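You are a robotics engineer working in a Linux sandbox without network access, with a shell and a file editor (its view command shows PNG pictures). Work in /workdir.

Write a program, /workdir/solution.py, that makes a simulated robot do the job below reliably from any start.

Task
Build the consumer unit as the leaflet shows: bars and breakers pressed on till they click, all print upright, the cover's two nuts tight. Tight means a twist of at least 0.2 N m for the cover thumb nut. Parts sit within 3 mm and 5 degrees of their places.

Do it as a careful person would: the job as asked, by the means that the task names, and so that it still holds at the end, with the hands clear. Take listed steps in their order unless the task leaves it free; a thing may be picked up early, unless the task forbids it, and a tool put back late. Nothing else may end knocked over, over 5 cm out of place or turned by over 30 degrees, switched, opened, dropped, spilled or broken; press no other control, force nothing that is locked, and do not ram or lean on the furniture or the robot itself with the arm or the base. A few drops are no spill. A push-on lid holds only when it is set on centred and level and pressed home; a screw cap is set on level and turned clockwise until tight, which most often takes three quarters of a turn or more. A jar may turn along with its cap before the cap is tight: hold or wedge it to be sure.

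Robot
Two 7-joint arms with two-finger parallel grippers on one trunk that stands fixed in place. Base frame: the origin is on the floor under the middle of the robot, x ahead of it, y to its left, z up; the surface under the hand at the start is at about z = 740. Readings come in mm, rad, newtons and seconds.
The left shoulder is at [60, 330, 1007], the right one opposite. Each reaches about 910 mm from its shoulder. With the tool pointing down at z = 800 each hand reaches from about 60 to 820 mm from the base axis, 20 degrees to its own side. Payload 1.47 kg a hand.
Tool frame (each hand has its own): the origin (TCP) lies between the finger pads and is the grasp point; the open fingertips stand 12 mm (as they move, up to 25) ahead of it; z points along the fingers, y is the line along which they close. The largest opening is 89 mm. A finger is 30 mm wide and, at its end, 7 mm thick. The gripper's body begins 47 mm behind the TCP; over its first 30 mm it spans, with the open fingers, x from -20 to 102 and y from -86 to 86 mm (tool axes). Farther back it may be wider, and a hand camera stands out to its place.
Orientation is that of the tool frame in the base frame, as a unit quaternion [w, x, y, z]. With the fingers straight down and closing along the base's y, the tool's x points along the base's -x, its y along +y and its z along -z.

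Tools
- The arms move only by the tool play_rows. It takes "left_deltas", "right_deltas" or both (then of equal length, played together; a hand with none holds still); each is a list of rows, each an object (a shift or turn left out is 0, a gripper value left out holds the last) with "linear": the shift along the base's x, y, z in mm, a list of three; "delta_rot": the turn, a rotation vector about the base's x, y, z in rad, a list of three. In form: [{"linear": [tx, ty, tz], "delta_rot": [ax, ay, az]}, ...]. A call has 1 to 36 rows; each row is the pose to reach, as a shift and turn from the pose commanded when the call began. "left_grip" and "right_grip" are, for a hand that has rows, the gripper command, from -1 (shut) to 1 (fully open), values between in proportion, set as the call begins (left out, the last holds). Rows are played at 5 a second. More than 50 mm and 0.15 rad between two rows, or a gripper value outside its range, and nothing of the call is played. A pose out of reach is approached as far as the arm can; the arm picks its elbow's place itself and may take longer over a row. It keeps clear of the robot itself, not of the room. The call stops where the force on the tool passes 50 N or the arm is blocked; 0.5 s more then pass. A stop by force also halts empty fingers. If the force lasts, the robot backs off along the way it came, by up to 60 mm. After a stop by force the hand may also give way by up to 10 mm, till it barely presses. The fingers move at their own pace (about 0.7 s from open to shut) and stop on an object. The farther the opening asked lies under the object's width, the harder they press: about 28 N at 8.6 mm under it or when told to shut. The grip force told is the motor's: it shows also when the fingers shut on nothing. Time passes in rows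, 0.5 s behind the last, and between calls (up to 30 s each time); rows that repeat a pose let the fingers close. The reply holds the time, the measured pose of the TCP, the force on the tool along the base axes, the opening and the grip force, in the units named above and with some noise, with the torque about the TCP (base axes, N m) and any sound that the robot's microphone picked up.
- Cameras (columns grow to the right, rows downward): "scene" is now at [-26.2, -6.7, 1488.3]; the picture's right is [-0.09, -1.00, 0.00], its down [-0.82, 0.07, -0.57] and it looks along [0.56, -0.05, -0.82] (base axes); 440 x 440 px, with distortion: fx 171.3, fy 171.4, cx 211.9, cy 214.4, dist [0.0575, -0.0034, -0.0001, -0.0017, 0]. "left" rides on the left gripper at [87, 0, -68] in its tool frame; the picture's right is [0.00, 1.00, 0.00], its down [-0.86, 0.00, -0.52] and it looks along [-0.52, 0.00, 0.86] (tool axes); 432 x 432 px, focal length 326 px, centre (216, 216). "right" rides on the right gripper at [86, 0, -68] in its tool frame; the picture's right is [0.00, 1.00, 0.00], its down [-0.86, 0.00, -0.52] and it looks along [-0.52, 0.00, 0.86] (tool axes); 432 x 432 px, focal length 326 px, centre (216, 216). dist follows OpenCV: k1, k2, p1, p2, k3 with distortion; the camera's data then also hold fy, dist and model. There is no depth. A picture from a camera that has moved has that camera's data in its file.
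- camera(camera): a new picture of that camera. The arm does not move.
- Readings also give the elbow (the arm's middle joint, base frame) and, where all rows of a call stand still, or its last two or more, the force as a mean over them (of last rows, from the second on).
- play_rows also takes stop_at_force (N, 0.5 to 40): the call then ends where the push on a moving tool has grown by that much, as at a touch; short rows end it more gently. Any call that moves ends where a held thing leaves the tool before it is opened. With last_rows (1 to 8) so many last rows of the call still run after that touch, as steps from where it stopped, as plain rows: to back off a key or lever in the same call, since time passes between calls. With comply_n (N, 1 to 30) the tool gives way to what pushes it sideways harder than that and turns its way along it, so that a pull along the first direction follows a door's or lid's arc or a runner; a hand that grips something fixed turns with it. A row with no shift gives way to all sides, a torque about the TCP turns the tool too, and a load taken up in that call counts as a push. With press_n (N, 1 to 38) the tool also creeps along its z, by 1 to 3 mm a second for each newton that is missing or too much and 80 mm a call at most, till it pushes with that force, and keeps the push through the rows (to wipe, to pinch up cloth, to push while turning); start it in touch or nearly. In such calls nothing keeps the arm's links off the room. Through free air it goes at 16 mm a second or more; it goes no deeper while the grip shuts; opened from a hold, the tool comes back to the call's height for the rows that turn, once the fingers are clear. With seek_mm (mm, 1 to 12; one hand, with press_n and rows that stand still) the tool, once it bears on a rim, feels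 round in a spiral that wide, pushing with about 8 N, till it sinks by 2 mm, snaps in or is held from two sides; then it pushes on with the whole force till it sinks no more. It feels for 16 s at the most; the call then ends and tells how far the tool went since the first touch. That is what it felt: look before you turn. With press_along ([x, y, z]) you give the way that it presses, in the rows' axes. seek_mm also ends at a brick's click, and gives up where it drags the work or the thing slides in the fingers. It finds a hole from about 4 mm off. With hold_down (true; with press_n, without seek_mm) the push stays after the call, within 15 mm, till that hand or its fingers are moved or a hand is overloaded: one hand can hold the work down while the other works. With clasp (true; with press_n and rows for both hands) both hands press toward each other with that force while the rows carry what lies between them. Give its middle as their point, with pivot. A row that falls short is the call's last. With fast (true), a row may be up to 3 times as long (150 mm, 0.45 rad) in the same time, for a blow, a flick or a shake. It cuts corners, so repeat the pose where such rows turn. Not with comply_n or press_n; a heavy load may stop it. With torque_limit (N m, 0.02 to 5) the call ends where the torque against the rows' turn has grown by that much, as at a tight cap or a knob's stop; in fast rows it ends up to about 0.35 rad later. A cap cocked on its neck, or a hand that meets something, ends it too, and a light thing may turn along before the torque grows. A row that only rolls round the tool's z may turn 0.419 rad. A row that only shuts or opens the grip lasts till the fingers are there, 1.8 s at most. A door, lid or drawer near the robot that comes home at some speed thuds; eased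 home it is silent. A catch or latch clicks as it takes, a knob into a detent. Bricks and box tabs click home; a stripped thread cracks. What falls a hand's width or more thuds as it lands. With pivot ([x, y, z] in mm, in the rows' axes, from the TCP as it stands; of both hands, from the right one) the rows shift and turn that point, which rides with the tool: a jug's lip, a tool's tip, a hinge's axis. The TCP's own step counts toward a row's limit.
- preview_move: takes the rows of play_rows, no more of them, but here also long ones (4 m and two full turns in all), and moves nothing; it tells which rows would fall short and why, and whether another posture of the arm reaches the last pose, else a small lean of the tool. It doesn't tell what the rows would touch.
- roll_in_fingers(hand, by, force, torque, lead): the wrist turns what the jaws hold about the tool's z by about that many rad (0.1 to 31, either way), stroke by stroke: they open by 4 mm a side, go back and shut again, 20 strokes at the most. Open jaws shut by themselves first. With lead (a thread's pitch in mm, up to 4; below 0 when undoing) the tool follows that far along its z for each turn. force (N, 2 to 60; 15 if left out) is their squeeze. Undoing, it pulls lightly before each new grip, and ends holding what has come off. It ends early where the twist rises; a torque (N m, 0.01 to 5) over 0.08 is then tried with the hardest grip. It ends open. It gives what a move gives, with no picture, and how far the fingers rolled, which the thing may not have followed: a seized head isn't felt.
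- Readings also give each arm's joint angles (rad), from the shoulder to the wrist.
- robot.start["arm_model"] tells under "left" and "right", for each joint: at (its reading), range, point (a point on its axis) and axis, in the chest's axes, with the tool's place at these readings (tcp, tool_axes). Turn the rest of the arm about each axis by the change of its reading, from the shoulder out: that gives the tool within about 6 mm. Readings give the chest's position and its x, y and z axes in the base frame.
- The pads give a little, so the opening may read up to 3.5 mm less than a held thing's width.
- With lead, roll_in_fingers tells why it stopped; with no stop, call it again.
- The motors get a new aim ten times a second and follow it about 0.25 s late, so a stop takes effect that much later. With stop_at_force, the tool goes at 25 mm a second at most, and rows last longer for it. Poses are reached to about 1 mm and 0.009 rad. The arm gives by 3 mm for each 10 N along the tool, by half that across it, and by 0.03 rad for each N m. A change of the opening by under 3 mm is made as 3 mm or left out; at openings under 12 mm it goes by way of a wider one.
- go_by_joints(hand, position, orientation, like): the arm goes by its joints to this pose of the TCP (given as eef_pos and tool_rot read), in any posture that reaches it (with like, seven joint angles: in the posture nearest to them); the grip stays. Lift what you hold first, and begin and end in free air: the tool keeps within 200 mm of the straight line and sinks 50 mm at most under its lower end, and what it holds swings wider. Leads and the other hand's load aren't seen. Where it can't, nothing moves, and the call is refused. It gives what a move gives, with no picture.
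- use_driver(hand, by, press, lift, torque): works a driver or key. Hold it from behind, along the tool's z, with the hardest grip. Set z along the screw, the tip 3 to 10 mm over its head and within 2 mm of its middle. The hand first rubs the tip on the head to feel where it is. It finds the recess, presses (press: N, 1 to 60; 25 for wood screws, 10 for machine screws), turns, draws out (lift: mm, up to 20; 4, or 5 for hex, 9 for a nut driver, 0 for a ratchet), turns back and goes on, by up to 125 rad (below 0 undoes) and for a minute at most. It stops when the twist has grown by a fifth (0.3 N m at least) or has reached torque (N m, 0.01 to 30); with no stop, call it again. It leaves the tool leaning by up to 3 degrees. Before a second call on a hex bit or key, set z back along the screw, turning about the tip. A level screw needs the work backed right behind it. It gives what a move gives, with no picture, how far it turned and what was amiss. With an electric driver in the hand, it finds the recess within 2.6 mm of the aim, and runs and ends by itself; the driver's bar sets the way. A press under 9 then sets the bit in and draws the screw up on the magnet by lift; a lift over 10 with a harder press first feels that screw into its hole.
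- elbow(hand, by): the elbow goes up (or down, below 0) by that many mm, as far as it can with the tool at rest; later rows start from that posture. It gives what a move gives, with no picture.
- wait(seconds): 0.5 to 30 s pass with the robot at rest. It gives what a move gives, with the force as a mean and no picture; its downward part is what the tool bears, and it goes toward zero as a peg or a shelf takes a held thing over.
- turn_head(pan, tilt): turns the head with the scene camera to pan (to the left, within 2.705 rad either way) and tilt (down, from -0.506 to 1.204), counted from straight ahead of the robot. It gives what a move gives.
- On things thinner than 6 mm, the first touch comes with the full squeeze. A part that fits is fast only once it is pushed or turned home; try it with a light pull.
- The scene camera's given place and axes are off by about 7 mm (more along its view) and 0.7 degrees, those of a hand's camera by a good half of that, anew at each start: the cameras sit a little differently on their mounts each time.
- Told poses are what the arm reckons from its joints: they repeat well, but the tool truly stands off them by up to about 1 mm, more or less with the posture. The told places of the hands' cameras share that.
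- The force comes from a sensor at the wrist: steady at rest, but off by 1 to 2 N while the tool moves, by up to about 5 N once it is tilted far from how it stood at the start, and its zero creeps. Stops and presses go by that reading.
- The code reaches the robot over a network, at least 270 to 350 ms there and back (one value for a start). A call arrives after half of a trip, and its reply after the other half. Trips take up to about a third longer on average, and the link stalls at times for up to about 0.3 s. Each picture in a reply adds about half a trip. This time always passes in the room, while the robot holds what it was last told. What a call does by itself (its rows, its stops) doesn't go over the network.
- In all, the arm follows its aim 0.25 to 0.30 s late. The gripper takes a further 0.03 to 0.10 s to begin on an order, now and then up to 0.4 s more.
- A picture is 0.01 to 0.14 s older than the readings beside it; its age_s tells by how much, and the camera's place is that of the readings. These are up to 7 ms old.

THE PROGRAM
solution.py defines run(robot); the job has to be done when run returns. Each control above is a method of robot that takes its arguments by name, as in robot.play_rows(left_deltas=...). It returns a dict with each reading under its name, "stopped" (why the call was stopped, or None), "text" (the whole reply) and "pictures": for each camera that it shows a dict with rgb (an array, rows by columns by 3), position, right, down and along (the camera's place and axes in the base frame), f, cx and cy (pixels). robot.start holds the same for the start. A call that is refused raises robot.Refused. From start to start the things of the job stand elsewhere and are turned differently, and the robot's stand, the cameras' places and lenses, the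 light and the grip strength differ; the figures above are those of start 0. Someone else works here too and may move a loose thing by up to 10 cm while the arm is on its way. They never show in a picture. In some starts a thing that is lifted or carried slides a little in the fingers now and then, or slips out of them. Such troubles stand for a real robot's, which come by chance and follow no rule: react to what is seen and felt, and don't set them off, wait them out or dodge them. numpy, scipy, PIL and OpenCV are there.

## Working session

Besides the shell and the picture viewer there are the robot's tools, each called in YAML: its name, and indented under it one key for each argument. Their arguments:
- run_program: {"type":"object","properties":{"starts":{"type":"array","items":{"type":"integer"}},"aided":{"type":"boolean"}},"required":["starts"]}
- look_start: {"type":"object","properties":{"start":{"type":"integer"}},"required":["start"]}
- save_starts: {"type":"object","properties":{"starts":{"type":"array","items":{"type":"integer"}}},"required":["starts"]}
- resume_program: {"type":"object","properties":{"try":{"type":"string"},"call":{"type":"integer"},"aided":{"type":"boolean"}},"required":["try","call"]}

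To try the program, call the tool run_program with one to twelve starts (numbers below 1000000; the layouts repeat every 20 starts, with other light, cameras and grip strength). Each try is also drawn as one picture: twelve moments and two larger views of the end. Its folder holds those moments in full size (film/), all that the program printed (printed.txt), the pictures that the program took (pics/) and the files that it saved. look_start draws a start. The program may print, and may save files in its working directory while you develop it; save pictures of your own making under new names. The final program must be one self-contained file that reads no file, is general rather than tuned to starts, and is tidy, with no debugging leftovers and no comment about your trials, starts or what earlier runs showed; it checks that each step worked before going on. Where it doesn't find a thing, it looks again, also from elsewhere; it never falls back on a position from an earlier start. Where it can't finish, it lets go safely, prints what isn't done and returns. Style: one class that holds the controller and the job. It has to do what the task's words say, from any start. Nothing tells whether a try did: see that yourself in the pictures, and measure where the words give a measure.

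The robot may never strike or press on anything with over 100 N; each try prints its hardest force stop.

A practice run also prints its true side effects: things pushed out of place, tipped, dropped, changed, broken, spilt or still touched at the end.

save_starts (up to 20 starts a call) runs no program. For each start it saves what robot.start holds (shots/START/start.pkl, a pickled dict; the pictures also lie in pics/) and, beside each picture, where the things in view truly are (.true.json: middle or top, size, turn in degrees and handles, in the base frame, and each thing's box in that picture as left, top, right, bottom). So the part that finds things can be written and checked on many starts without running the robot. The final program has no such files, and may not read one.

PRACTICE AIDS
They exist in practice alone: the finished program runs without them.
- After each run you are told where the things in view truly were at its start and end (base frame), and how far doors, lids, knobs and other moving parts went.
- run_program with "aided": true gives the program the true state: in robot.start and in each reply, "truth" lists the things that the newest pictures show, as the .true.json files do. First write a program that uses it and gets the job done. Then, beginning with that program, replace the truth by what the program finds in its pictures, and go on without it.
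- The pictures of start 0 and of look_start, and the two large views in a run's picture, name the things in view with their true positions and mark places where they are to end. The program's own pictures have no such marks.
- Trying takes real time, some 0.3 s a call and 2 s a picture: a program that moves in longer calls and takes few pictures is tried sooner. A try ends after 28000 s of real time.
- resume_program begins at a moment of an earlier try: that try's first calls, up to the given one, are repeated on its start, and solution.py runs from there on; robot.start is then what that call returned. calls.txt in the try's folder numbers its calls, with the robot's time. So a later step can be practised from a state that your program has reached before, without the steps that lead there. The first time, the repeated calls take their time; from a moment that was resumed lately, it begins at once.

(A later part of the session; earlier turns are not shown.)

```bash
cd /workdir; cat src/p1* src/p2*
```

```text
"""Builds the consumer unit: three bars, seven modules, the cover and its two nuts.

Every thing is modelled as a few boxes. The same model serves to find it in the
hand cameras' pictures, to measure its pose from its edges, to choose grasps and
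to keep the arms clear of it. Lengths are in mm, angles in rad; a pose is a 4x4
matrix, and a box is the 4x4 map of the cube [-1, 1]^3.
"""
import contextlib
import functools
import itertools
from types import SimpleNamespace

import cv2
import numpy as np
from scipy.optimize import linear_sum_assignment
from scipy.spatial.transform import Rotation

cv2.setNumThreads(1)

X, Y, Z = np.eye(3)
HANDS = ("left", "right")
OTHER = {"left": "right", "right": "left"}


# ---------------------------------------------------------------- geometry

def dot(a, b):
    return np.sum(a * b, axis=-1)


def length(v):
    return np.linalg.norm(v, axis=-1)


def unit(v):
    return v / np.maximum(length(v), 1e-12)[..., None]


def turn(axis, angle):
    """Rotation matrices about unit axes; both arguments broadcast."""
    angle = np.asarray(angle, float)[..., None, None]
    cross = np.cross(np.asarray(axis, float)[..., None, :], -np.eye(3))
    return np.eye(3) + np.sin(angle) * cross + (1 - np.cos(angle)) * (cross @ cross)


def turn_vector(rotation):
    return Rotation.from_matrix(rotation).as_rotvec()


def squared(matrix):
    """The rotation nearest to a matrix."""
    u, _, v = np.linalg.svd(matrix)
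    return u @ v


def rotate(rotation, v):
    return (rotation @ np.asarray(v, float)[..., None])[..., 0]


def frame(rotation=np.eye(3), position=(0, 0, 0)):
    rotation, position = np.asarray(rotation, float), np.asarray(position, float)
    pose = np.zeros(np.broadcast_shapes(rotation.shape[:-2], position.shape[:-1]) + (4, 4))
    pose[..., :3, :3], pose[..., :3, 3], pose[..., 3, 3] = rotation, position, 1
    return pose


def shift(v):
    return frame(position=v)


def spin(axis, angle, about=(0, 0, 0)):
    """The pose change that turns about an axis through a point."""
    rotation = turn(axis, angle)
    return frame(rotation, about - rotate(rotation, about))


def place(pose, points):
    return rotate(pose[..., :3, :3], points) + pose[..., :3, 3]


def inverse(pose):
    return np.linalg.inv(pose)


def apart(a, b, point=(0, 0, 0)):
    """How far two poses put a point apart, and the angle between them."""
    return length(place(a, point) - place(b, point)), length(turn_vector(a[:3, :3] @ b[:3, :3].T))


def angle_about(axis, p, q):
    """The turn about an axis that brings p toward q."""
    return np.arctan2(dot(axis, np.cross(p, q)), dot(p, q) - dot(axis, p) * dot(axis, q))


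def angles_for(h, axis, p, value):
    """The two turns of p about an axis after which h . p equals a value (NaN if none)."""
    fixed = dot(h, axis) * dot(axis, p)
    a, b = dot(h, p) - fixed, dot(h, np.cross(axis, p))
    cosine = (value - fixed) / np.maximum(np.hypot(a, b), 1e-9)
    spread = np.where(abs(cosine) <= 1, np.arccos(np.clip(cosine, -1, 1)), np.nan)
    return np.arctan2(b, a) + np.stack([spread, -spread])


def box(x0, x1, y0, y1, z0, z1):
    low, high = np.array([x0, y0, z0], float), np.array([x1, y1, z1], float)
    return frame(np.diag(abs(high - low) / 2), (low + high) / 2)


def beam(a, b, half_width, half_thickness, side=X, overhang=0.0):
    """Boxes that run from a to b, with their width as nearly along `side` as can be."""
    a, b = np.asarray(a, float), np.asarray(b, float)
    along = unit(b - a)
    normal = unit(np.cross(along, side) + 1e-6)
    columns = [np.cross(normal, along) * half_width, normal * half_thickness,
               (b - a) / 2 + along * overhang]
    return frame(np.stack(columns, -1), (a + b) / 2)


def extent(boxes):
    """Half the size of the boxes along the axes of the frame they are given in."""
    return abs(boxes[..., :3, :3]).sum(-1)


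def lowest(boxes):
    return (boxes[..., 2, 3] - extent(boxes)[..., 2]).min(-1)


def separation(a, b):
    """A lower bound on the distance of paired boxes; below zero they overlap."""
    edges_a, edges_b = a[:, :3, :3], b[:, :3, :3]
    axes_a, axes_b = unit(edges_a.swapaxes(1, 2)), unit(edges_b.swapaxes(1, 2))
    crossed = np.cross(axes_a[:, :, None], axes_b[:, None]).reshape(-1, 9, 3)
    axes = np.concatenate([axes_a, axes_b, unit(crossed + 1e-9)], 1)
    between = abs(axes @ (b[:, :3, 3:] - a[:, :3, 3:]))[..., 0]
    return (between - abs(axes @ edges_a).sum(-1) - abs(axes @ edges_b).sum(-1)).max(-1)


def clearance(movers, obstacles, cap=20.0):
    """For each set of boxes (..., n, 4, 4), its distance from the obstacles, up to a cap."""
    sets = movers.reshape((-1,) + movers.shape[-3:])
    result = np.full(len(sets), float(cap))
    centres, halves = obstacles[:, :3, 3].astype("f4"), extent(obstacles).astype("f4")
    for first in range(0, len(sets), 64):
        chunk = sets[first:first + 64]
        own_centres, own_halves = chunk[..., :3, 3].astype("f4"), extent(chunk).astype("f4")
        near = np.ones(chunk.shape[:2] + (len(obstacles),), bool)
        for k in range(3):
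            near &= (abs(own_centres[..., k, None] - centres[:, k])
                     < own_halves[..., k, None] + halves[:, k] + cap)
        i, j, k = np.nonzero(near)
        if len(i):
            np.minimum.at(result, first + i, separation(chunk[i, j], obstacles[k]))
    return result.reshape(movers.shape[:-3])


def hidden(points, eye, boxes, skin=0.25):
    """Which points have a box between them and the eye; the boxes' outer skin is clear."""
    if not len(points):
        return np.zeros(0, bool)
    middle = points.mean(0)
    sight = eye - middle
    offsets = boxes[:, :3, 3] - middle
    nearest = np.clip(offsets @ sight / (sight @ sight), 0, 1)[:, None] * sight
    boxes = boxes[length(offsets - nearest) < length(extent(boxes)) + length(points - middle).max()]
    into = inverse(boxes).astype("f4")
    bound = np.maximum(1 - skin / np.linalg.norm(boxes[:, :3, :3], axis=1), 0.01)[..., None].astype("f4")
    start = into[:, :3, :3] @ points.T.astype("f4") + into[:, :3, 3:]
    way = place(into, eye).astype("f4")[..., None] - start
    way[way == 0] = 1e-9
    a, b = (-bound - start) / way, (bound - start) / way
    enter, leave = np.minimum(a, b).max(1), np.maximum(a, b).min(1)
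    return ((leave > np.maximum(enter, 0)) & (enter < 1)).any(0)


# ---------------------------------------------------------------- models

# The ranges of hue (degrees), saturation and brightness in which each material shows.
COLOURS = {
    "white": ((-180, 180), (0, 0.15), (0.35, 9)), "black": ((10, 60), (0, 0.36), (0, 0.38)),
    "hole": ((-180, 180), (0, 1), (0, 0.3)), "wood": ((32, 42), (0.22, 0.4), (0.45, 1.1)),
    "red": ((-6, 12), (0.42, 1), (0.25, 9)), "orange": ((19, 27), (0.48, 1), (0.25, 9)),
    "yellow": ((42, 51), (0.45, 1), (0.35, 9)), "brass": ((34, 58), (0.44, 1), (0.25, 9)),
    "green": ((85, 145), (0.25, 1), (0.15, 9)), "blue": ((215, 240), (0.25, 1), (0.2, 9)),
    "purple": ((262, 300), (0.2, 1), (0.2, 9)),
}
UPRIGHT = [np.eye(3)]
ON_A_SIDE = list(turn(Y, [np.pi / 2, -np.pi / 2]))
ON_AN_END = list(turn(X, [np.pi / 2, -np.pi / 2]))
ANYHOW = (UPRIGHT + ON_A_SIDE + ON_AN_END + [turn(X, np.pi)]
          + [turn(Y, np.arccos(1 - k / 25)) @ turn(Z, 2.4 * k) for k in np.arange(0.5, 50)])
FULL_OPENING = 88.9


def ring(centre, axis, radius, count=16):
    """Points on a circle and its direction at each."""
    spokes = rotate(turn(axis, np.arange(count) * 2 * np.pi / count), np.roll(axis, 1))
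    return centre + radius * spokes, np.cross(axis, spokes)


def line(a, b, count):
    """Points on a straight edge and its direction at each."""
    points = np.linspace(a, b, count)
    return points, np.tile(unit(points[-1] - points[0]), (count, 1))


def make_shape(parts, rests, step, marks=(), box_edges=True, **traits):
    """Samples the visible edges and faces of a union of (material, box) parts.

    A later part covers an earlier one, and parts 1 mm thin are only paint. `marks` are
    further edges and `rests` the rotations in which the thing can lie on the table.
    Its traits are: `pinches`, the (box, axis) pairs that it may be gripped across;
    `slides`, sideways offsets of the fingers there; `yaws`, the range in which it may be
    turned on the table; `twins`, in how many turns it fits its place; and `entry`, the
    height above its place from which it passes close by other things.
    """
    boxes = np.array([b for _, b in parts])
    materials = np.array(["air"] + [m for m, _ in parts])
    into = inverse(boxes)[:, None]

    def material_at(points):
        inside = (abs(place(into, points)) <= 1).all(-1)
        return materials[(inside * np.arange(1, len(boxes) + 1)[:, None]).max(0)]

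    def spread(half):
        count = max(1, round(2 * length(half) / step))
        return ((np.arange(count) + 0.5) / count * 2 - 1)[:, None] * half

    def inset(half):
        span = max(length(half) - 1.8, 0)
        return np.linspace(-span, span, 2 + int(span / step))[:, None] * unit(half)

    edges, faces = list(marks), []
    for material, b in parts:
        centre = b[:3, 3]
        for k in range(3):
            u, v, w = np.roll(b[:3, :3].T, k, axis=0)
            for su, sv in itertools.product((-1, 1), repeat=2):
                points = centre + su * u + sv * v + spread(w)
                around = np.array([material_at(points + 0.3 * (i * unit(u) + j * unit(v)))
                                   for i, j in ((1, 1), (1, -1), (-1, -1), (-1, 1))])
                air = (around == "air").sum(0)
                mixed = ((around != "air") & (around != material)).any(0)
                points = points[(air == 3) | (mixed & (air > 0))]
                if box_edges:
                    edges.append((points, np.tile(unit(w), (len(points), 1))))
            for side in (w, -w):
                points = centre + side + (inset(u)[:, None] + inset(v)).reshape(-1, 3)
                points = points[(material_at(points + 0.3 * unit(side)) == "air")
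                                & (material_at(points - 0.3 * unit(side)) == material)]
                if min(length(u), length(v)) > 2.2 and (material in COLOURS or material == "paint"):
                    faces.append((points, np.tile(unit(side), (len(points), 1)),
                                  np.full(len(points), material, "U8")))
    edge_points, edge_ways = map(np.concatenate, zip(*edges))
    distinct = np.sort(np.unique(np.round(edge_points, 1), axis=0, return_index=True)[1])
    face_points, face_normals, face_materials = map(np.concatenate, zip(*faces))
    volumes = abs(np.linalg.det(boxes))
    solid = np.array([np.linalg.norm(b[:3, :3], axis=0).min() > 0.51 for b in boxes])
    return SimpleNamespace(
        **{"slides": [0], "yaws": (-np.pi, np.pi), "twins": 1, **traits},
        parts=parts, boxes=boxes[solid], rests=rests, box_edges=box_edges, grasps=None,
        centre=volumes @ boxes[:, :3, 3] / volumes.sum(), radius=length(edge_points[:, :2]).max(),
        edges=edge_points[distinct], edge_ways=edge_ways[distinct],
        faces=face_points, normals=face_normals, materials=face_materials)


def module_shape(width):
    """A breaker or switch: x across the rail's slot, the toggle toward -y, z up."""
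    w = width / 2
    body, nose = box(-w, w, -40, 40, 5, 44), box(-w, w, -22.5, 22.5, 44, 62)
    parts = [("white", body), ("white", nose),
             ("white", box(-w, w, -40, -18.5, 0, 5)), ("white", box(-w, w, 18.5, 40, 0, 5)),
             ("paint", box(2.5 - w, w - 2.5, -21, -10, 62, 70)),
             ("paint", box(0.8 - w, w - 0.8, 4, 21.7, 61, 62))]
    return make_shape(parts, UPRIGHT + ON_A_SIDE + ON_AN_END, 3.0, entry=25, pinches=[
        (nose, 1), (body, 1), (body, 0),
        (box(-w, w, -40, -23, 0, 44), 2), (box(-w, w, 23, 40, 0, 44), 2)])


def terminal_shape():
    body = box(-40, 40, -7, 7, 0, 16)
    parts = [("paint", body), ("metal", box(-34, 34, -4, 4, 16, 25))]
    screws = [ring(np.array([x, 0, 27]), Z, 2.85, 10) for x in np.arange(-27.5, 28, 11)]
    return make_shape(parts, UPRIGHT + ON_AN_END[:1], 3.0, screws, twins=2, entry=12,
                      pinches=[(body, 1), (body, 0), (box(-34, 34, -4, 4, 0, 27), 2)])


def busbar_shape():
    body = box(-80, 80, -6, 6, 0, 20)
    teeth = [("copper", box(x - 4.5, x + 4.5, -3, 3, 20, 27)) for x in range(-72, 73, 18)]
    return make_shape([("paint", body)] + teeth, UPRIGHT + ON_AN_END[:1], 3.0, twins=2, entry=12,
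                      pinches=[(body, 1), (box(-76, 76, -5, 5, 0, 27), 2)])


def nut_shape():
    parts = [("brass", box(-12.2, 12.2, -4.6, 4.6, 0, 16)), ("brass", box(-4.6, 4.6, -12.2, 12.2, 0, 16)),
             ("brass", box(-9.2, 9.2, -9.2, 9.2, 0, 16)), ("hole", box(-2.3, 2.3, -2.3, 2.3, 15, 16))]
    rings = [ring(15.6 * Z, Z, 12.8, 28), ring(0.5 * Z, Z, 12.8, 28), ring(16 * Z, Z, 3, 10)]
    sides = [line((x, 0, 2), (x, 0, 14), 7) for x in (-12.8, 12.8)]
    across = box(-NUT_WIDTH / 2, NUT_WIDTH / 2, -1.5, 1.5, 5.5, NUT_HEIGHT)
    return make_shape(parts, UPRIGHT, 3.0, rings + sides, box_edges=False, yaws=(0, 0), twins=8, entry=11,
                      slides=[-10, 0, 10], pinches=[(spin(Z, k * np.pi / 8) @ across, 0) for k in range(8)])


def cover_shape():
    ribs = [box(-80, 80, y - 6, y + 6, 3, 21) for y in (42, -58)]
    parts = [("white", box(-118, 118, 15.5, 100, 0, 3)), ("white", box(-118, 118, -100, -31.5, 0, 3)),
             ("white", box(-118, -82, -31.5, 15.5, 0, 3)), ("white", box(82, 118, -31.5, 15.5, 0, 3)),
             ("yellow", box(-75, 75, -89, -77, 2, 3))] + [("grey", rib) for rib in ribs]
    rings = [ring(np.array([x, 0, 3]), Z, 4, 10) for x in (-STUD_X, STUD_X)]
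    return make_shape(parts, UPRIGHT, 5.0, rings, entry=28, pinches=[(ribs[0], 1)])


def base_shape(added=()):
    """The base and the parts added to it: x runs toward the main switch, y toward the terminal bars."""
    parts = [("white", box(-115, 115, -97, 97, 0, 3)), ("metal", box(-81.8, 81.8, -25.5, 9.5, 11.2, 12.3))]
    rings = []
    for s in (-1, 1):
        parts += [("white", box(-118, 118, s * 97, s * 100, 0, RIM)),
                  ("white", box(s * 115, s * 118, -97, 97, 0, RIM)),
                  ("black", box(s * 81.8, s * 86.4, -27.5, 11.5, 3, 29.5)),
                  ("black", box(s * 80.8, s * 83.3, -64.7, -48.8, 3, 11.7)),
                  ("black", box(s * 67, s * 80.8, -64.7, -62.2, 3, 11.7))]
        for x in (-52, 52):
            parts.append(("black", box(x + s * 40.8, x + s * 43.3, 47.8, 68.2, 3, 11.7)))
            parts += [("black", box(x + s * 27, x + s * 40.8, y, y + 2.5, 3, 11.7)) for y in (47.8, 65.7)]
        rings += [ring(np.array([x, s * y, 28]), Y, 12) for x in (-70, 0, 70) for y in (97, 100.4)]
    for name, kind in KINDS.items():
        if name in BARS:
            x, y, half = kind.seat[0], kind.seat[1], (80, 6) if name == "busbar" else (40, 7)
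            parts.append((kind.paint, box(x - half[0], x + half[0], y - half[1], y + half[1], 2.3, 3.3)))
        elif name in MODULES:
            x, half = kind.seat[0], 17 if kind.shape == "double" else 8
            parts.append((kind.paint, box(x - half, x + half, -6.7, 3.9, 12, 13)))
    shape = make_shape(parts + list(added), UPRIGHT, 6.0, rings)
    posts = [box(x - r, x + r, -r, r, 3, top) for x in (-STUD_X, STUD_X) for r, top in ((5.3, RIM), (3, STUD_TOP))]
    shape.boxes = np.concatenate([shape.boxes, posts])
    return shape


def leaflet_shape():
    """A board that faces the robot and leans back over its foot, with bare table before it."""
    parts = [("wood", box(-260, 260, -125, -100, -0.9, 0)), ("foot", box(-210, 210, -94, 96.5, 0, 2)),
             ("white", beam((0, -95, 1), (0, 93, 264), 210, 1))]
    parts += [("wood", box(s * 215, s * 260, -100, 0, -0.9, 0)) for s in (-1, 1)]
    marks = [line((-208, -96.5, 1), (208, -96.5, 1), 50)]
    for x in (-210.3, 210.3):
        marks += [line((x, -90, 2), (x, 94, 2), 20), line((x, -93, 6), (x, 90, 262), 30)]
    return make_shape(parts, UPRIGHT, 12.0, marks, box_edges=False, yaws=(-2.6, -0.5))


def finger_tip(opening):
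    """How far the fingertips stand ahead of the TCP."""
    return np.sqrt(55 ** 2 - (opening / 2 - 9) ** 2) - 29.2


def finger_outline(opening):
    """The edges that the fully open fingers show their camera, in the tool's frame."""
    w, lines = opening / 2, []
    for s in (-1, 1):
        lines += [line((16, s * (w + 3), 9.5), (16, s * (w + 6), 9.5), 6),
                  line((16, s * (w + 6.7), 7.5), (16, s * (w + 6.7), -2.5), 10),
                  line((-10, s * w, 10.85), (10, s * w, 10.85), 12),
                  line((-14.6, s * w, 6), (-14.6, s * w, -14), 14)]
    return tuple(map(np.concatenate, zip(*lines)))


def gripper_boxes(opening):
    """The gripper in its tool frame: two pads first, then the rest from front to back."""
    w, tip = opening / 2, finger_tip(opening)
    elbow_y, elbow_z = 52 + 0.7 * w, -44 - 0.013 * w * w
    sides = [[box(-15, 15, s * w, s * (w + 7), tip - 42, tip),
              box(-8, 8, s * (w + 7), s * (w + 14.5), tip - 42, tip - 9),
              box(-14, 14, s * (w + 1), s * (w + 20), -50, tip - 40),
              beam((0, s * (w + 14), tip - 46), (0, s * elbow_y, elbow_z), 11, 7, overhang=3)] for s in (-1, 1)]
    return np.array([b for pair in zip(*sides) for b in pair] + [
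        box(-25, 33, -55, 55, -100, -47), box(-9, 9, -elbow_y - 4, elbow_y + 4, -90, elbow_z),
        box(74, 110, -15, 15, -101, -66), box(33, 80, -7, 7, -128, -90), box(-58, -25, -22, 22, -123, -81),
        box(-39, 39, -53, 53, -150, -100), box(-43, 43, -43, 43, -200, -150)])


def make_grasps(shape):
    """Tool poses in a shape's frame at which the pads bear well on one of its pinches.

    Grasps of one group differ only a little in where they take hold.
    """
    def grid(u, v, inset, spacing, most):
        rows = []
        for half in (u, v):
            span = max(length(half) - inset, 0)
            count = min(2 * round(span / spacing) + 1, most)
            rows.append(np.linspace(-span, span, count)[:, None] * unit(half) * (count > 1))
        return (rows[0][:, None] + rows[1]).reshape(-1, 3)

    found, turns = [], np.arange(24) * np.pi / 12
    for b, k in shape.pinches:
        closing, u, v = np.roll(b[:3, :3].T, -k, axis=0)
        width, area = 2 * length(closing), 4 * length(u) * length(v)
        tips, spots = b[:3, 3] + grid(u, v, 1.5, 3.7, 15), b[:3, 3] + grid(u, v, 0.8, 1.6, 61)
        boxes = gripper_boxes(width + 0.6)
        for y, angle, slide in itertools.product((unit(closing), -unit(closing)), turns, shape.slides):
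            z = turn(y, angle) @ unit(u)
            axes = np.stack([np.cross(y, z), y, z], 1)
            tools = frame(axes, tips + slide * axes[:, 0] - finger_tip(width) * z)
            local = (spots - tips[:, None]) @ axes
            on_pad = (abs(local[..., 0] - slide) < 15) & (local[..., 2] < 0) & (local[..., 2] > -36)
            bearing = np.minimum(on_pad.mean(1) * area / min(area, 260), 1)
            keep = bearing > 0.4
            keep[keep] = ((clearance(tools[keep, None] @ boxes[:2], shape.boxes, 1) > 0.1)
                          & (clearance(tools[keep, None] @ boxes[2:], shape.boxes, 3) > 2))
            contacts = on_pad[keep] @ spots / on_pad[keep].sum(1)[:, None]
            lever = length(np.cross(contacts - shape.centre, y))
            costs = 2 * (1 - bearing[keep]) ** 2 + (lever / 45) ** 2 + (abs(slide) / 20) ** 2
            groups = 1000 * len(found) + np.round(contacts / 28) @ (100, 10, 1)
            found.append((tools[keep], np.full(keep.sum(), width), contacts, costs, groups))
    fields = ("tools", "widths", "contacts", "costs", "groups")
    return SimpleNamespace(**dict(zip(fields, map(np.concatenate, zip(*found)))))


def subset(grasps, index):
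    return SimpleNamespace(**{field: values[[index]] for field, values in vars(grasps).items()})


RIM, STUD_X, STUD_TOP = 54.0, 101.0, 73.0
NOSE_TOP, THREAD_TOP, NUT_WIDTH, NUT_HEIGHT = 69.8, 63.0, 26.4, 16.0
BARS = ("busbar", "earth bar", "neutral bar")
MODULES = ("main switch", "earth leakage module", "hob breaker", "oven breaker",
           "socket breaker", "fridge breaker", "light breaker")
NUTS = ("first nut", "second nut")
PARTS = BARS + MODULES + ("cover",) + NUTS

# Every thing's shape, the colour of its painted faces and its place in the base's frame.
KINDS = {name: SimpleNamespace(shape=shape, paint=paint, seat=seat and np.array(seat, float))
         for name, shape, paint, seat in [
    ("leaflet", "leaflet", None, None),
    ("base", "base", None, None),
    ("busbar", "busbar", "orange", (0, -55.5, 3)),
    ("earth bar", "terminal", "green", (52, 58, 3)),
    ("neutral bar", "terminal", "blue", (-52, 58, 3)),
    ("main switch", "double", "red", (63, -8, 7.8)),
    ("earth leakage module", "double", "yellow", (27, -8, 7.8)),
    ("hob breaker", "single", "black", (0, -8, 7.8)),
    ("oven breaker", "single", "purple", (-18, -8, 7.8)),
    ("socket breaker", "single", "blue", (-36, -8, 7.8)),
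    ("fridge breaker", "single", "orange", (-54, -8, 7.8)),
    ("light breaker", "single", "green", (-72, -8, 7.8)),
    ("cover", "cover", None, (0, 0, RIM)),
    ("first nut", "nut", None, (STUD_X, 0, THREAD_TOP)),
    ("second nut", "nut", None, (-STUD_X, 0, THREAD_TOP)),
]}
```

```bash
cd /workdir; cat src/p3*; cat dev/hooks.py dev/hooks3.py
```

```text
# ---------------------------------------------------------------- the robot and the job

TABLE = 740.0
CAMERA = frame(turn(Y, -0.543) @ turn(Z, np.pi / 2), (86.3, 0, -67.4))
WORKSPACE = ((150, -780), (1150, 700))
SURVEYS = ((0, 0, 0.0), (-20, 60, 0.3), (-50, -70, 0.05), (30, 110, -0.15))   # shifts of the viewpoints, and lean
NO_BOXES = np.zeros((0, 4, 4))
STAND_OFF = 76.0      # from this far back, the camera looks straight at what is to be gripped
CARRY_HEIGHT = 92.0   # above the table, this clears everything but the leaflet
HAND_OVER_COST = 2.5
GIVE = 0.25           # mm that a hand gives way sideways for each newton
TIGHT = 0.26          # N m; what the nuts need, and a margin for the reading
STROKE = 1.36         # how far the fingers can turn a nut without meeting the modules

# How far a pose may be off, along and about three axes, when it is fitted to a picture.
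ON_TABLE = (30, 30, 1e-3, 1e-5, 1e-5, 0.5)
NEAR_TABLE = (30, 30, 0.1, 1e-5, 1e-5, 0.5)
IN_HAND = (8, 0.03, 8, 0.001, 0.25, 0.001)
IN_SEAT = (2, 2, 5, 0.1, 0.1, 0.05)
IN_THE_AIR = (5, 5, 5, 0.1, 0.1, 0.1)
TUMBLED = (10, 10, 10, 0.3, 0.3, 0.3)
CLOSING_IN = (8, 5, 3, 2, 2)   # pixels within which edges are sought, round by round
GOOD_FIT, FAIR_FIT, POOR_FIT = 0.45, 0.3, 0.2
ROUGH_FIT = 0.08   # enough while the cameras are not yet calibrated


class Builder:
    """Drives both arms through the job. A step that fails raises RuntimeError."""

    def __init__(self, robot):
        self.robot, self.state = robot, robot.start
        self.arms = {hand: self.read_arm(robot.start, hand) for hand in HANDS}
        self.shapes = {
            "single": module_shape(17.6), "double": module_shape(35.6), "terminal": terminal_shape(),
            "busbar": busbar_shape(), "nut": nut_shape(), "cover": cover_shape(),
            "base": base_shape(), "leaflet": leaflet_shape()}
        self.table = TABLE
        self.mount = {hand: CAMERA for hand in HANDS}       # each camera's pose on its gripper
        self.gains = {hand: np.ones(3) for hand in HANDS}   # each camera's white balance
        self.poses = {}     # the things that rest on the table
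        self.held = {}      # hand -> name, pose in the tool's frame, grasp
        self.lost = {}      # where things were before they went missing
        self.placed = {}    # parts that are in their places but not yet fast -> their poses in the base's frame
        self.done = []
        self.missed = []   # grasps that have failed on the present part
        self.calibrated = False
        self.spots = []     # places where the table has been seen to carry something
        self.surveys = itertools.cycle(SURVEYS)
        self.clicked = set()
        self.unsure = False   # whether it is time to look everything over
        self.random = np.random.default_rng(0)

    # ------------------------------------------------------------ the arms' model

    @staticmethod
    def read_arm(start, hand):
        model = start["arm_model"][hand]
        chest = frame(np.transpose(start["chest axes"]), start["chest position"])
        axes, points = unit(rotate(chest[:3, :3], model["axis"])), place(chest, model["point"])
        wrist_end = points[6] + axes[6] * dot(points[5] - points[6], axes[6])
        links = {2: beam(points[1], points[3], 70, 60, axes[3], 50),
                 3: beam(points[3], points[4], 70, 55, axes[3], 45),
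                 5: beam(points[5], wrist_end, 70, 50, axes[5], 45)}
        return SimpleNamespace(
            at=np.array(model["at"]), limits=np.array(model["range"]), axes=axes, points=points, links=links,
            tool=chest @ frame(squared(np.transpose(model["tool_axes"])), model["tcp"]))

    def joint_motion(self, hand, joint, change):
        return spin(self.arms[hand].axes[joint], change, self.arms[hand].points[joint])

    def forward(self, hand, postures):
        """The tool's pose and the links' boxes at joint angles."""
        arm, motion, links = self.arms[hand], np.eye(4), []
        for joint in range(7):
            motion = motion @ self.joint_motion(hand, joint, postures[..., joint] - arm.at[joint])
            if joint in arm.links:
                links.append(motion @ arm.links[joint])
        return motion @ arm.tool, np.stack(links, -3)

    def postures(self, hand, tools):
        """The joint angles that reach each tool pose, for many angles of the last joint."""
        arm = self.arms[hand]
        w, shoulder, elbow, wrist = arm.axes, arm.points[0], arm.points[3], arm.points[4]
        upper, fore = elbow - shoulder, wrist - elbow
        d7 = np.linspace(*arm.limits[6], 64) - arm.at[6]
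        motion = (tools @ inverse(arm.tool))[:, None] @ self.joint_motion(hand, 6, -d7)
        v = rotate(motion[..., :3, :3].swapaxes(-1, -2), shoulder - motion[..., :3, 3]) - wrist
        d4 = angles_for(upper, w[3], fore, (dot(v, v) - upper @ upper - fore @ fore) / 2)
        d4 = d4[int(upper @ np.cross(w[3], fore) > 0)]
        u = place(self.joint_motion(hand, 3, -d4), shoulder) - wrist
        d6 = angles_for(w[4], w[5], v, dot(w[4], u))
        d5 = angle_about(w[4], rotate(turn(w[5], d6), v), u)
        rest = motion[..., :3, :3] @ (turn(w[3], d4) @ turn(w[4], d5) @ turn(w[5], d6)).swapaxes(-1, -2)
        third = rotate(rest, w[2])
        d2 = angles_for(w[0], w[1], w[2], dot(w[0], third))
        d1 = angle_about(w[0], rotate(turn(w[1], d2), w[2]), third)
        second = rotate(turn(w[1], -d2), rotate(turn(w[0], -d1), rotate(rest, w[1])))
        changes = np.stack(np.broadcast_arrays(d1, d2, angle_about(w[2], w[1], second), d4, d5, d6, d7), -1)
        middle = arm.limits.mean(1)
        angles = (arm.at + changes - middle + np.pi) % (2 * np.pi) - np.pi + middle
        return np.moveaxis(angles, 2, 0).reshape(len(tools), -1, 7)

    def strain(self, hand, postures):
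        """A posture's cost: near its limits, stretched out or with the elbow swung aside."""
        limits = self.arms[hand].limits
        margin = np.minimum(postures - limits[:, 0], limits[:, 1] - postures)
        cost = (10 * (np.maximum(0.5 - margin, 0) ** 2).sum(-1) + 8 * np.maximum(0.95 - postures[..., 3], 0) ** 2
                + 0.5 * postures[..., 2] ** 2 + 0.2 * postures[..., 4] ** 2)
        return np.where(margin.min(-1) > 0.15, cost, np.inf)

    @staticmethod
    def bent_back(postures, tools):
        """Whether the wrist is bent back with the tool nearly level, which go_by_joints does not keep to."""
        return (postures[..., 5] < 0) & (tools[..., 2, 2] > -0.28)

    def reach(self, hand, tools, hovers=None):
        """The cost of reaching each tool pose straight from its hover, and the posture there."""
        costs, chosen, now = [np.zeros(0)], [np.zeros((0, 7))], self.joints(hand)
        obstacles = self.obstacles()
        for first in range(0, len(tools), 40):
            postures = self.postures(hand, tools[first:first + 40])
            cost = self.strain(hand, postures) + 0.03 * np.nan_to_num((postures - now) ** 2).sum(-1)
            cost[self.bent_back(postures, tools[first:first + 40, None])] = np.inf
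            best = np.arange(len(cost)), cost.argmin(1)
            cost, posture = cost[best], np.nan_to_num(postures[best])
            cost[clearance(self.forward(hand, posture)[1], obstacles, 12) < 10] = np.inf
            if hovers is not None:
                postures = self.postures(hand, hovers[first:first + 40])
                change = np.nan_to_num((postures - posture[:, None]) ** 2).sum(-1)
                extra = np.where(change < 1.5, 0.3 * self.strain(hand, postures) + change, np.inf)
                extra[self.bent_back(postures, hovers[first:first + 40, None])] = np.inf
                best = best[0], extra.argmin(1)
                cost, posture = cost + extra[best], np.nan_to_num(postures[best])
            costs.append(cost)
            chosen.append(posture)
        return np.concatenate(costs), np.concatenate(chosen)

    # ------------------------------------------------------------ what is where

    def tool(self, hand):
        quaternion = np.roll(self.state[hand + "_tool_rot"], -1)
        return frame(Rotation.from_quat(quaternion).as_matrix(), self.state[hand + "_eef_pos"])

    def joints(self, hand):
        return np.array(self.state[hand + "_joint angles"], float)

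    def width(self, hand):
        return self.state[hand + "_width"]

    def force(self, hand):
        return np.array(self.state.get(hand + "_mean force") or self.state[hand + "_force"], float)

    def shape(self, name):
        return self.shapes[KINDS[name].shape]

    def hand_boxes(self, hand):
        """The gripper and what it holds, in the tool's frame."""
        boxes = gripper_boxes(self.width(hand))
        if hand not in self.held:
            return boxes
        return np.concatenate([boxes, self.held[hand].pose @ self.shape(self.held[hand].name).boxes])

    def arm_boxes(self, hand, postures):
        tools, links = self.forward(hand, postures)
        return np.concatenate([tools[..., None, :, :] @ self.hand_boxes(hand), links], -3)

    def solids(self, *without):
        """The boxes of the things at rest."""
        poses = dict(self.poses)
        if "base" in poses:
            poses.update({name: poses["base"] @ seat for name, seat in self.placed.items()})
        return np.concatenate([NO_BOXES] + [pose @ self.shape(name).boxes
                                            for name, pose in poses.items() if name not in without])

    def obstacles(self, *without):
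        """The table and the things on it; for what is not found yet, all the room it could take."""
        boxes = [box(-200, 1500, -1200, 1200, self.table - 100, self.table + STUD_TOP * bool(self.lost))]
        if "leaflet" in self.poses:
            boxes.append(self.poses["leaflet"] @ beam((0, -95, 1), (0, 93, 264), 216, 7, overhang=6))
        else:
            boxes.append(box(600, 1500, -1200, 1200, self.table, self.table + 270))
        return np.concatenate([boxes, self.solids(*without)])

    # ------------------------------------------------------------ moving

    def command(self, control, **arguments):
        """Calls one of the robot's controls and tells why it was stopped, if it was."""
        self.state = getattr(self.robot, control)(**arguments)
        if any(line.startswith("heard") and ("snap" in line or "click" in line)
               for line in self.state["text"].splitlines()):
            self.clicked.add(self.next_part())
        self.check_grips()
        return self.state["stopped"]

    def nudge(self, hand, way, swing=(0, 0, 0), step=30.0, roll=0.12, delay=0, hold=0, **options):
        """Shifts and turns the tool along a straight line, with still rows before and after."""
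        way, swing = np.asarray(way, float), np.asarray(swing, float)
        count = int(np.clip(np.ceil(max(length(way) / step, length(swing) / roll)), 1, 36 - delay - hold))
        rows = [{"linear": (share * way).tolist(), "delta_rot": (share * swing).tolist()}
                for share in np.clip(np.arange(1 - delay, count + hold + 1) / count, 0, 1)]
        return self.command("play_rows", **{hand + "_deltas": rows}, **options)

    def glide(self, hand, goal, gain=1.0, **options):
        now = self.tool(hand)
        way, swing = goal[:3, 3] - now[:3, 3], turn_vector(goal[:3, :3] @ now[:3, :3].T)
        return self.nudge(hand, gain * way, gain * swing, **options)

    def settle(self, hand, goal, point=(0, 0, 0), within=0.35):
        """Corrects the tool's pose till a point that rides with it is at its goal."""
        for _ in range(5):
            distance, angle = apart(self.tool(hand), goal, point)
            if distance < within and angle < 0.02 * within:
                break
            self.glide(hand, goal, 1.0 if distance > 2 else 0.8, step=10, hold=1)
        if apart(self.tool(hand), goal, point)[0] > 2.5:
            raise RuntimeError("the hand does not get to its place")

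    @staticmethod
    def grip(hand, opening):
        return {hand + "_grip": float(np.clip(2 * opening / FULL_OPENING - 1, -1, 1))}

    def open_to(self, hand, opening):
        self.nudge(hand, (0, 0, 0), **self.grip(hand, opening))

    def check_grips(self):
        """Raises if a part has left the fingers, and notes where to look for it."""
        for hand, held in list(self.held.items()):
            if self.width(hand) < 3:
                self.lost[held.name] = self.tool(hand)[:3, 3]
                del self.held[hand]
                raise RuntimeError("it slipped out of the fingers")

    def route(self, hand, goal):
        """Postures by way of which the arm gets to a goal clear of everything."""
        start, limits = self.joints(hand), self.arms[hand].limits
        obstacles = np.concatenate([self.obstacles(), self.arm_boxes(OTHER[hand], self.joints(OTHER[hand]))])

        def room(postures):
            return clearance(self.arm_boxes(hand, postures), obstacles, 20)

        def clear(a, b):
            path = np.linspace(a, b, int(abs(b - a).max() / 0.05) + 3)
            allowed = np.minimum(ends[0] + 40 * length(path - start), ends[1] + 40 * length(path - goal))
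            return (room(path) > np.minimum(allowed, 18) - 2).all()

        ends = room(np.array([start, goal]))
        if ends[1] < 1:
            raise RuntimeError("there is no room for the arm")
        if clear(start, goal):
            return [goal]
        detours = self.random.normal((0, -0.2, 0, 0, 0, 0, 0), (0.25, 0.2, 0.1, 0.25, 0.1, 0.3, 0.1), (90, 7))
        vias = start + self.random.choice((0, 0.5, 1), (90, 1)) * (goal - start) + detours
        vias = np.clip(vias[np.argsort(length(detours))], limits[:, 0] + 0.2, limits[:, 1] - 0.2)
        leaving, arriving = [], []
        for via in vias[(room(vias) > 18) & ~self.bent_back(vias, self.forward(hand, vias)[0])]:
            out, back = clear(start, via), clear(via, goal)
            if out and back:
                return [via, goal]
            leaving += [via] * int(out)
            arriving += [via] * int(back)
        for a, b in itertools.product(leaving[:8], arriving[:8]):
            if clear(a, b):
                return [a, b, goal]
        raise RuntimeError("there is no clear way for the arm")

    def swing(self, hand, goal, tool=None, splits=3):
        """Goes straight in joint space, in legs along which the tool stays near a straight line."""
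        path = np.linspace(self.joints(hand), goal, 9)
        tools = self.forward(hand, path)[0]
        tool, points = tools[-1] if tool is None else tool, tools[:, :3, 3]
        straight = (length(points - np.linspace(points[0], points[-1], 9)).max() < 150
                    and points[:, 2].min() > points[[0, -1], 2].min() - 35)
        if straight or not splits:
            try:
                stopped = self.command(
                    "go_by_joints", hand=hand, position=tool[:3, 3].tolist(), like=goal.tolist(),
                    orientation=np.roll(Rotation.from_matrix(tool[:3, :3]).as_quat(), 1).tolist())
                if stopped:
                    raise RuntimeError(f"the arm was stopped: {stopped}")
                return
            except self.robot.Refused:
                if not splits:
                    raise
        self.swing(hand, path[4], None, splits - 1)
        self.swing(hand, goal, tool, splits - 1)

    def travel(self, hand, posture, tool=None, make_way=True):
        """Takes an arm through free air to a posture, after the other one has made way."""
        other = OTHER[hand]
        path = self.arm_boxes(hand, np.linspace(self.joints(hand), posture, 8))
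        if make_way and clearance(path, self.arm_boxes(other, self.joints(other)), 70).min() < 70:
            self.park(other)
        *vias, goal = self.route(hand, posture)
        for via in vias:
            self.swing(hand, via)
        self.swing(hand, goal, tool)

    def go_to(self, hand, tool, onward=None, make_way=True):
        """Travels to a tool pose, in a posture from which the arm can glide on to another."""
        cost, posture = self.reach(hand, tool[None]) if onward is None else self.reach(hand, onward[None], tool[None])
        if not np.isfinite(cost[0]):
            raise RuntimeError("a pose is out of reach")
        self.travel(hand, posture[0], tool, make_way)

    def park(self, hand):
        side = 1 if hand == "left" else -1
        tool = frame(turn(Z, 0.5 * side) @ turn(X, np.pi), (360, 470 * side, self.table + 300))
        if apart(self.tool(hand), tool)[0] > 20:
            self.go_to(hand, tool, make_way=False)



# ================= development hooks (not part of the final program) =================
import os as _os, pickle as _pickle, time as _time, traceback as _tb, sys as _sys
_LOG = None
def log(*a):
    global _LOG
    if _LOG is None: _LOG = open('log.txt', 'w', buffering=1)
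    _LOG.write(' '.join(np.array2string(x, precision=2, suppress_small=True, max_line_width=250) if isinstance(x, np.ndarray) else ('%.3f' % x if isinstance(x, float) else str(x)) for x in a) + '\n')
def pose6(p): return np.r_[p[:3, 3], np.degrees(turn_vector(p[:3, :3]))]
class _Proxy:
    def __init__(s, robot):
        s._r = robot; s.start = robot.start; s.Refused = robot.Refused; s.n = 0; s.truth = None; s.t = 0
    def __getattr__(s, name):
        f = getattr(s._r, name)
        def g(**kw):
            s.n += 1
            try: r = f(**kw)
            except s.Refused as e:
                log('  #%d' % s.n, name, 'REFUSED', str(e)[:200]); raise
            if 'truth' in r: s.truth = r['truth']
            if name == 'wait' and kw['seconds'] == 0.5: s.t = r['time_s']
            elif name != 'camera':
                h = kw.get('hand') or ('left' if 'left_deltas' in kw else 'right')
                d = ''
                if name == 'play_rows':
                    rows = kw[h + '_deltas']; d = '%dx %s %s' % (len(rows), np.round(rows[-1]['linear'], 1), np.round(rows[-1]['delta_rot'], 3))
                    d += ' ' + ' '.join('%s=%s' % (k, v if isinstance(v, bool) else np.round(v, 2)) for k, v in kw.items() if not k.endswith('_deltas'))
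                ex = [l for l in r['text'].split('\n') if l and not l.startswith(('left_', 'right_', 'chest', 'head', 'time_s', 'left joints', 'right joints', 'truth'))]
                s.t = r['time_s']
                if 'like' in kw and abs(np.array(kw['like']) - r[h + '_joint angles']).max() > 0.45: log('TROUBLE posture', np.array(kw['like']))
                log('  #%d t%.0f' % (s.n, r['time_s']), h[0], name[:4], d, '->', r[h + '_eef_pos'], 'F', r.get(h + '_mean force') or r[h + '_force'], 'T', r[h + '_wrist_torque'], 'w', r[h + '_width'], r[h + '_joint angles'] if name != 'play_rows' else '', ' | '.join(ex)[:300])
            return r
        return g
def _wrap(name, after=None, before=None):
    f = getattr(Builder, name, None)
    if f is None: return
    def g(self, *a, **k):
        if before: before(self, *a, **k)
        t = _time.process_time()
        try: r = f(self, *a, **k)
        finally: pass
        if after: after(self, r, _time.process_time() - t, *a, **k)
        return r
    setattr(Builder, name, g)
def snapshot(self):
    return {k: v for k, v in self.__dict__.items() if k not in ('robot', 'shapes', 'surveys')}
def _shot(self, shot, t, hand):
    _os.makedirs('rec', exist_ok=True)
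    shot.n = self.robot.n
    d = dict(vars(shot)); d['rgb'] = d['rgb'].astype(np.uint8)
    st = snapshot(self); st['state'] = {k: v for k, v in st['state'].items() if k != 'pictures'}
    _pickle.dump((d, st, self.robot.truth), open('rec/%04d.pkl' % shot.n, 'wb'))
    log('  #%d shot' % shot.n, hand)
_wrap('shoot', _shot)
_wrap('calibrate', lambda s, r, t, *a: log('calibrated cpu', t, 'table', s.table, 'base', pose6(s.poses['base']), 'L', pose6(inverse(CAMERA)@s.mount['left']), s.gains['left'], 'R', pose6(inverse(CAMERA)@s.mount['right']), s.gains['right']))
_wrap('detect', lambda s, r, t, names, shots, *a, **k: log('detect cpu', t, [x.n for x in shots], 'missing', [n for n in names if n not in s.poses], {n: np.round(pose6(s.poses[n])[:3]).tolist() for n in names if n in s.poses}))
exec(open('/workdir/dev/hooks2.py').read())
def run(robot):
    p = _Proxy(robot); t = _time.time()
    try:
        dev_run(p)
    except Exception:
        log(_tb.format_exc()); print(_tb.format_exc()[-600:])
    log('END sim %.0f real %.0f cpu %.0f calls %d' % (p.t, _time.time() - t, _time.process_time(), p.n))
def dev_run(p):
    global PARTS
    PARTS = MODULES[:2]
    b = Builder(p); V = [0]
    def lean(self, hand):
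        B = self.poses['base'][:3, :3]; f0 = self.force(hand); v = V[0] % 3
        if v == 0: self.push(hand, 1, 1.0 * B[:, 0], comply_n=4)
        if v == 1: self.push(hand, 1, 2.0 * B[:, 0], comply_n=4)
        if v == 2: self.push(hand, 1, 1.0 * B[:, 0], swing=0.02 * B[:, 1], comply_n=4, pivot=(self.tool(hand)[:3, :3] @ self.held[hand].pose[:3, 3]).tolist())
        V[1:] = [hand, self.held[hand].grasp.widths[0], B.T @ (self.force(hand) - f0), place(inverse(self.poses['base']) @ self.tool(hand) @ self.held[hand].pose, (0, 0, 0)) - KINDS[self.next_part()].seat]
    Builder.lean = lean
    for name, tn in zip(PARTS, ('main switch', 'earth leakage')):
        for trial in range(6):
            for _ in range(14):
                if name in b.placed: break
                try: b.advance()
                except RuntimeError: b.recover(1)
            if name not in b.placed: return
            shot = b.shoot(V[1]); seat = b.poses['base'] @ b.placed[name]
            t = [t for t in p.truth if tn in t['name']]
            if t: log('TRIAL', name[:4], 'V', V[0] % 3, V[1][0], 'w%.0f' % V[2], 'dF', V[3].round(0), 'at', V[4].round(1), 'truth', (place(inverse(seat), np.array(t[0]['centre'])) - (0, 0, 35)).round(1), 'tilt', t[0]['tilt'], name in b.clicked)
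            V[0] += 1
            if trial < 5 and name not in b.clicked:
                b.poses[name] = b.measure(name, [seat @ shift(r * Z) @ spin(Y, a) for r, a in ((3, 0), (6, 0), (5, -0.3))], [shot], IN_SEAT)[0]; del b.placed[name]
        b.install(); b.unsure = False
```

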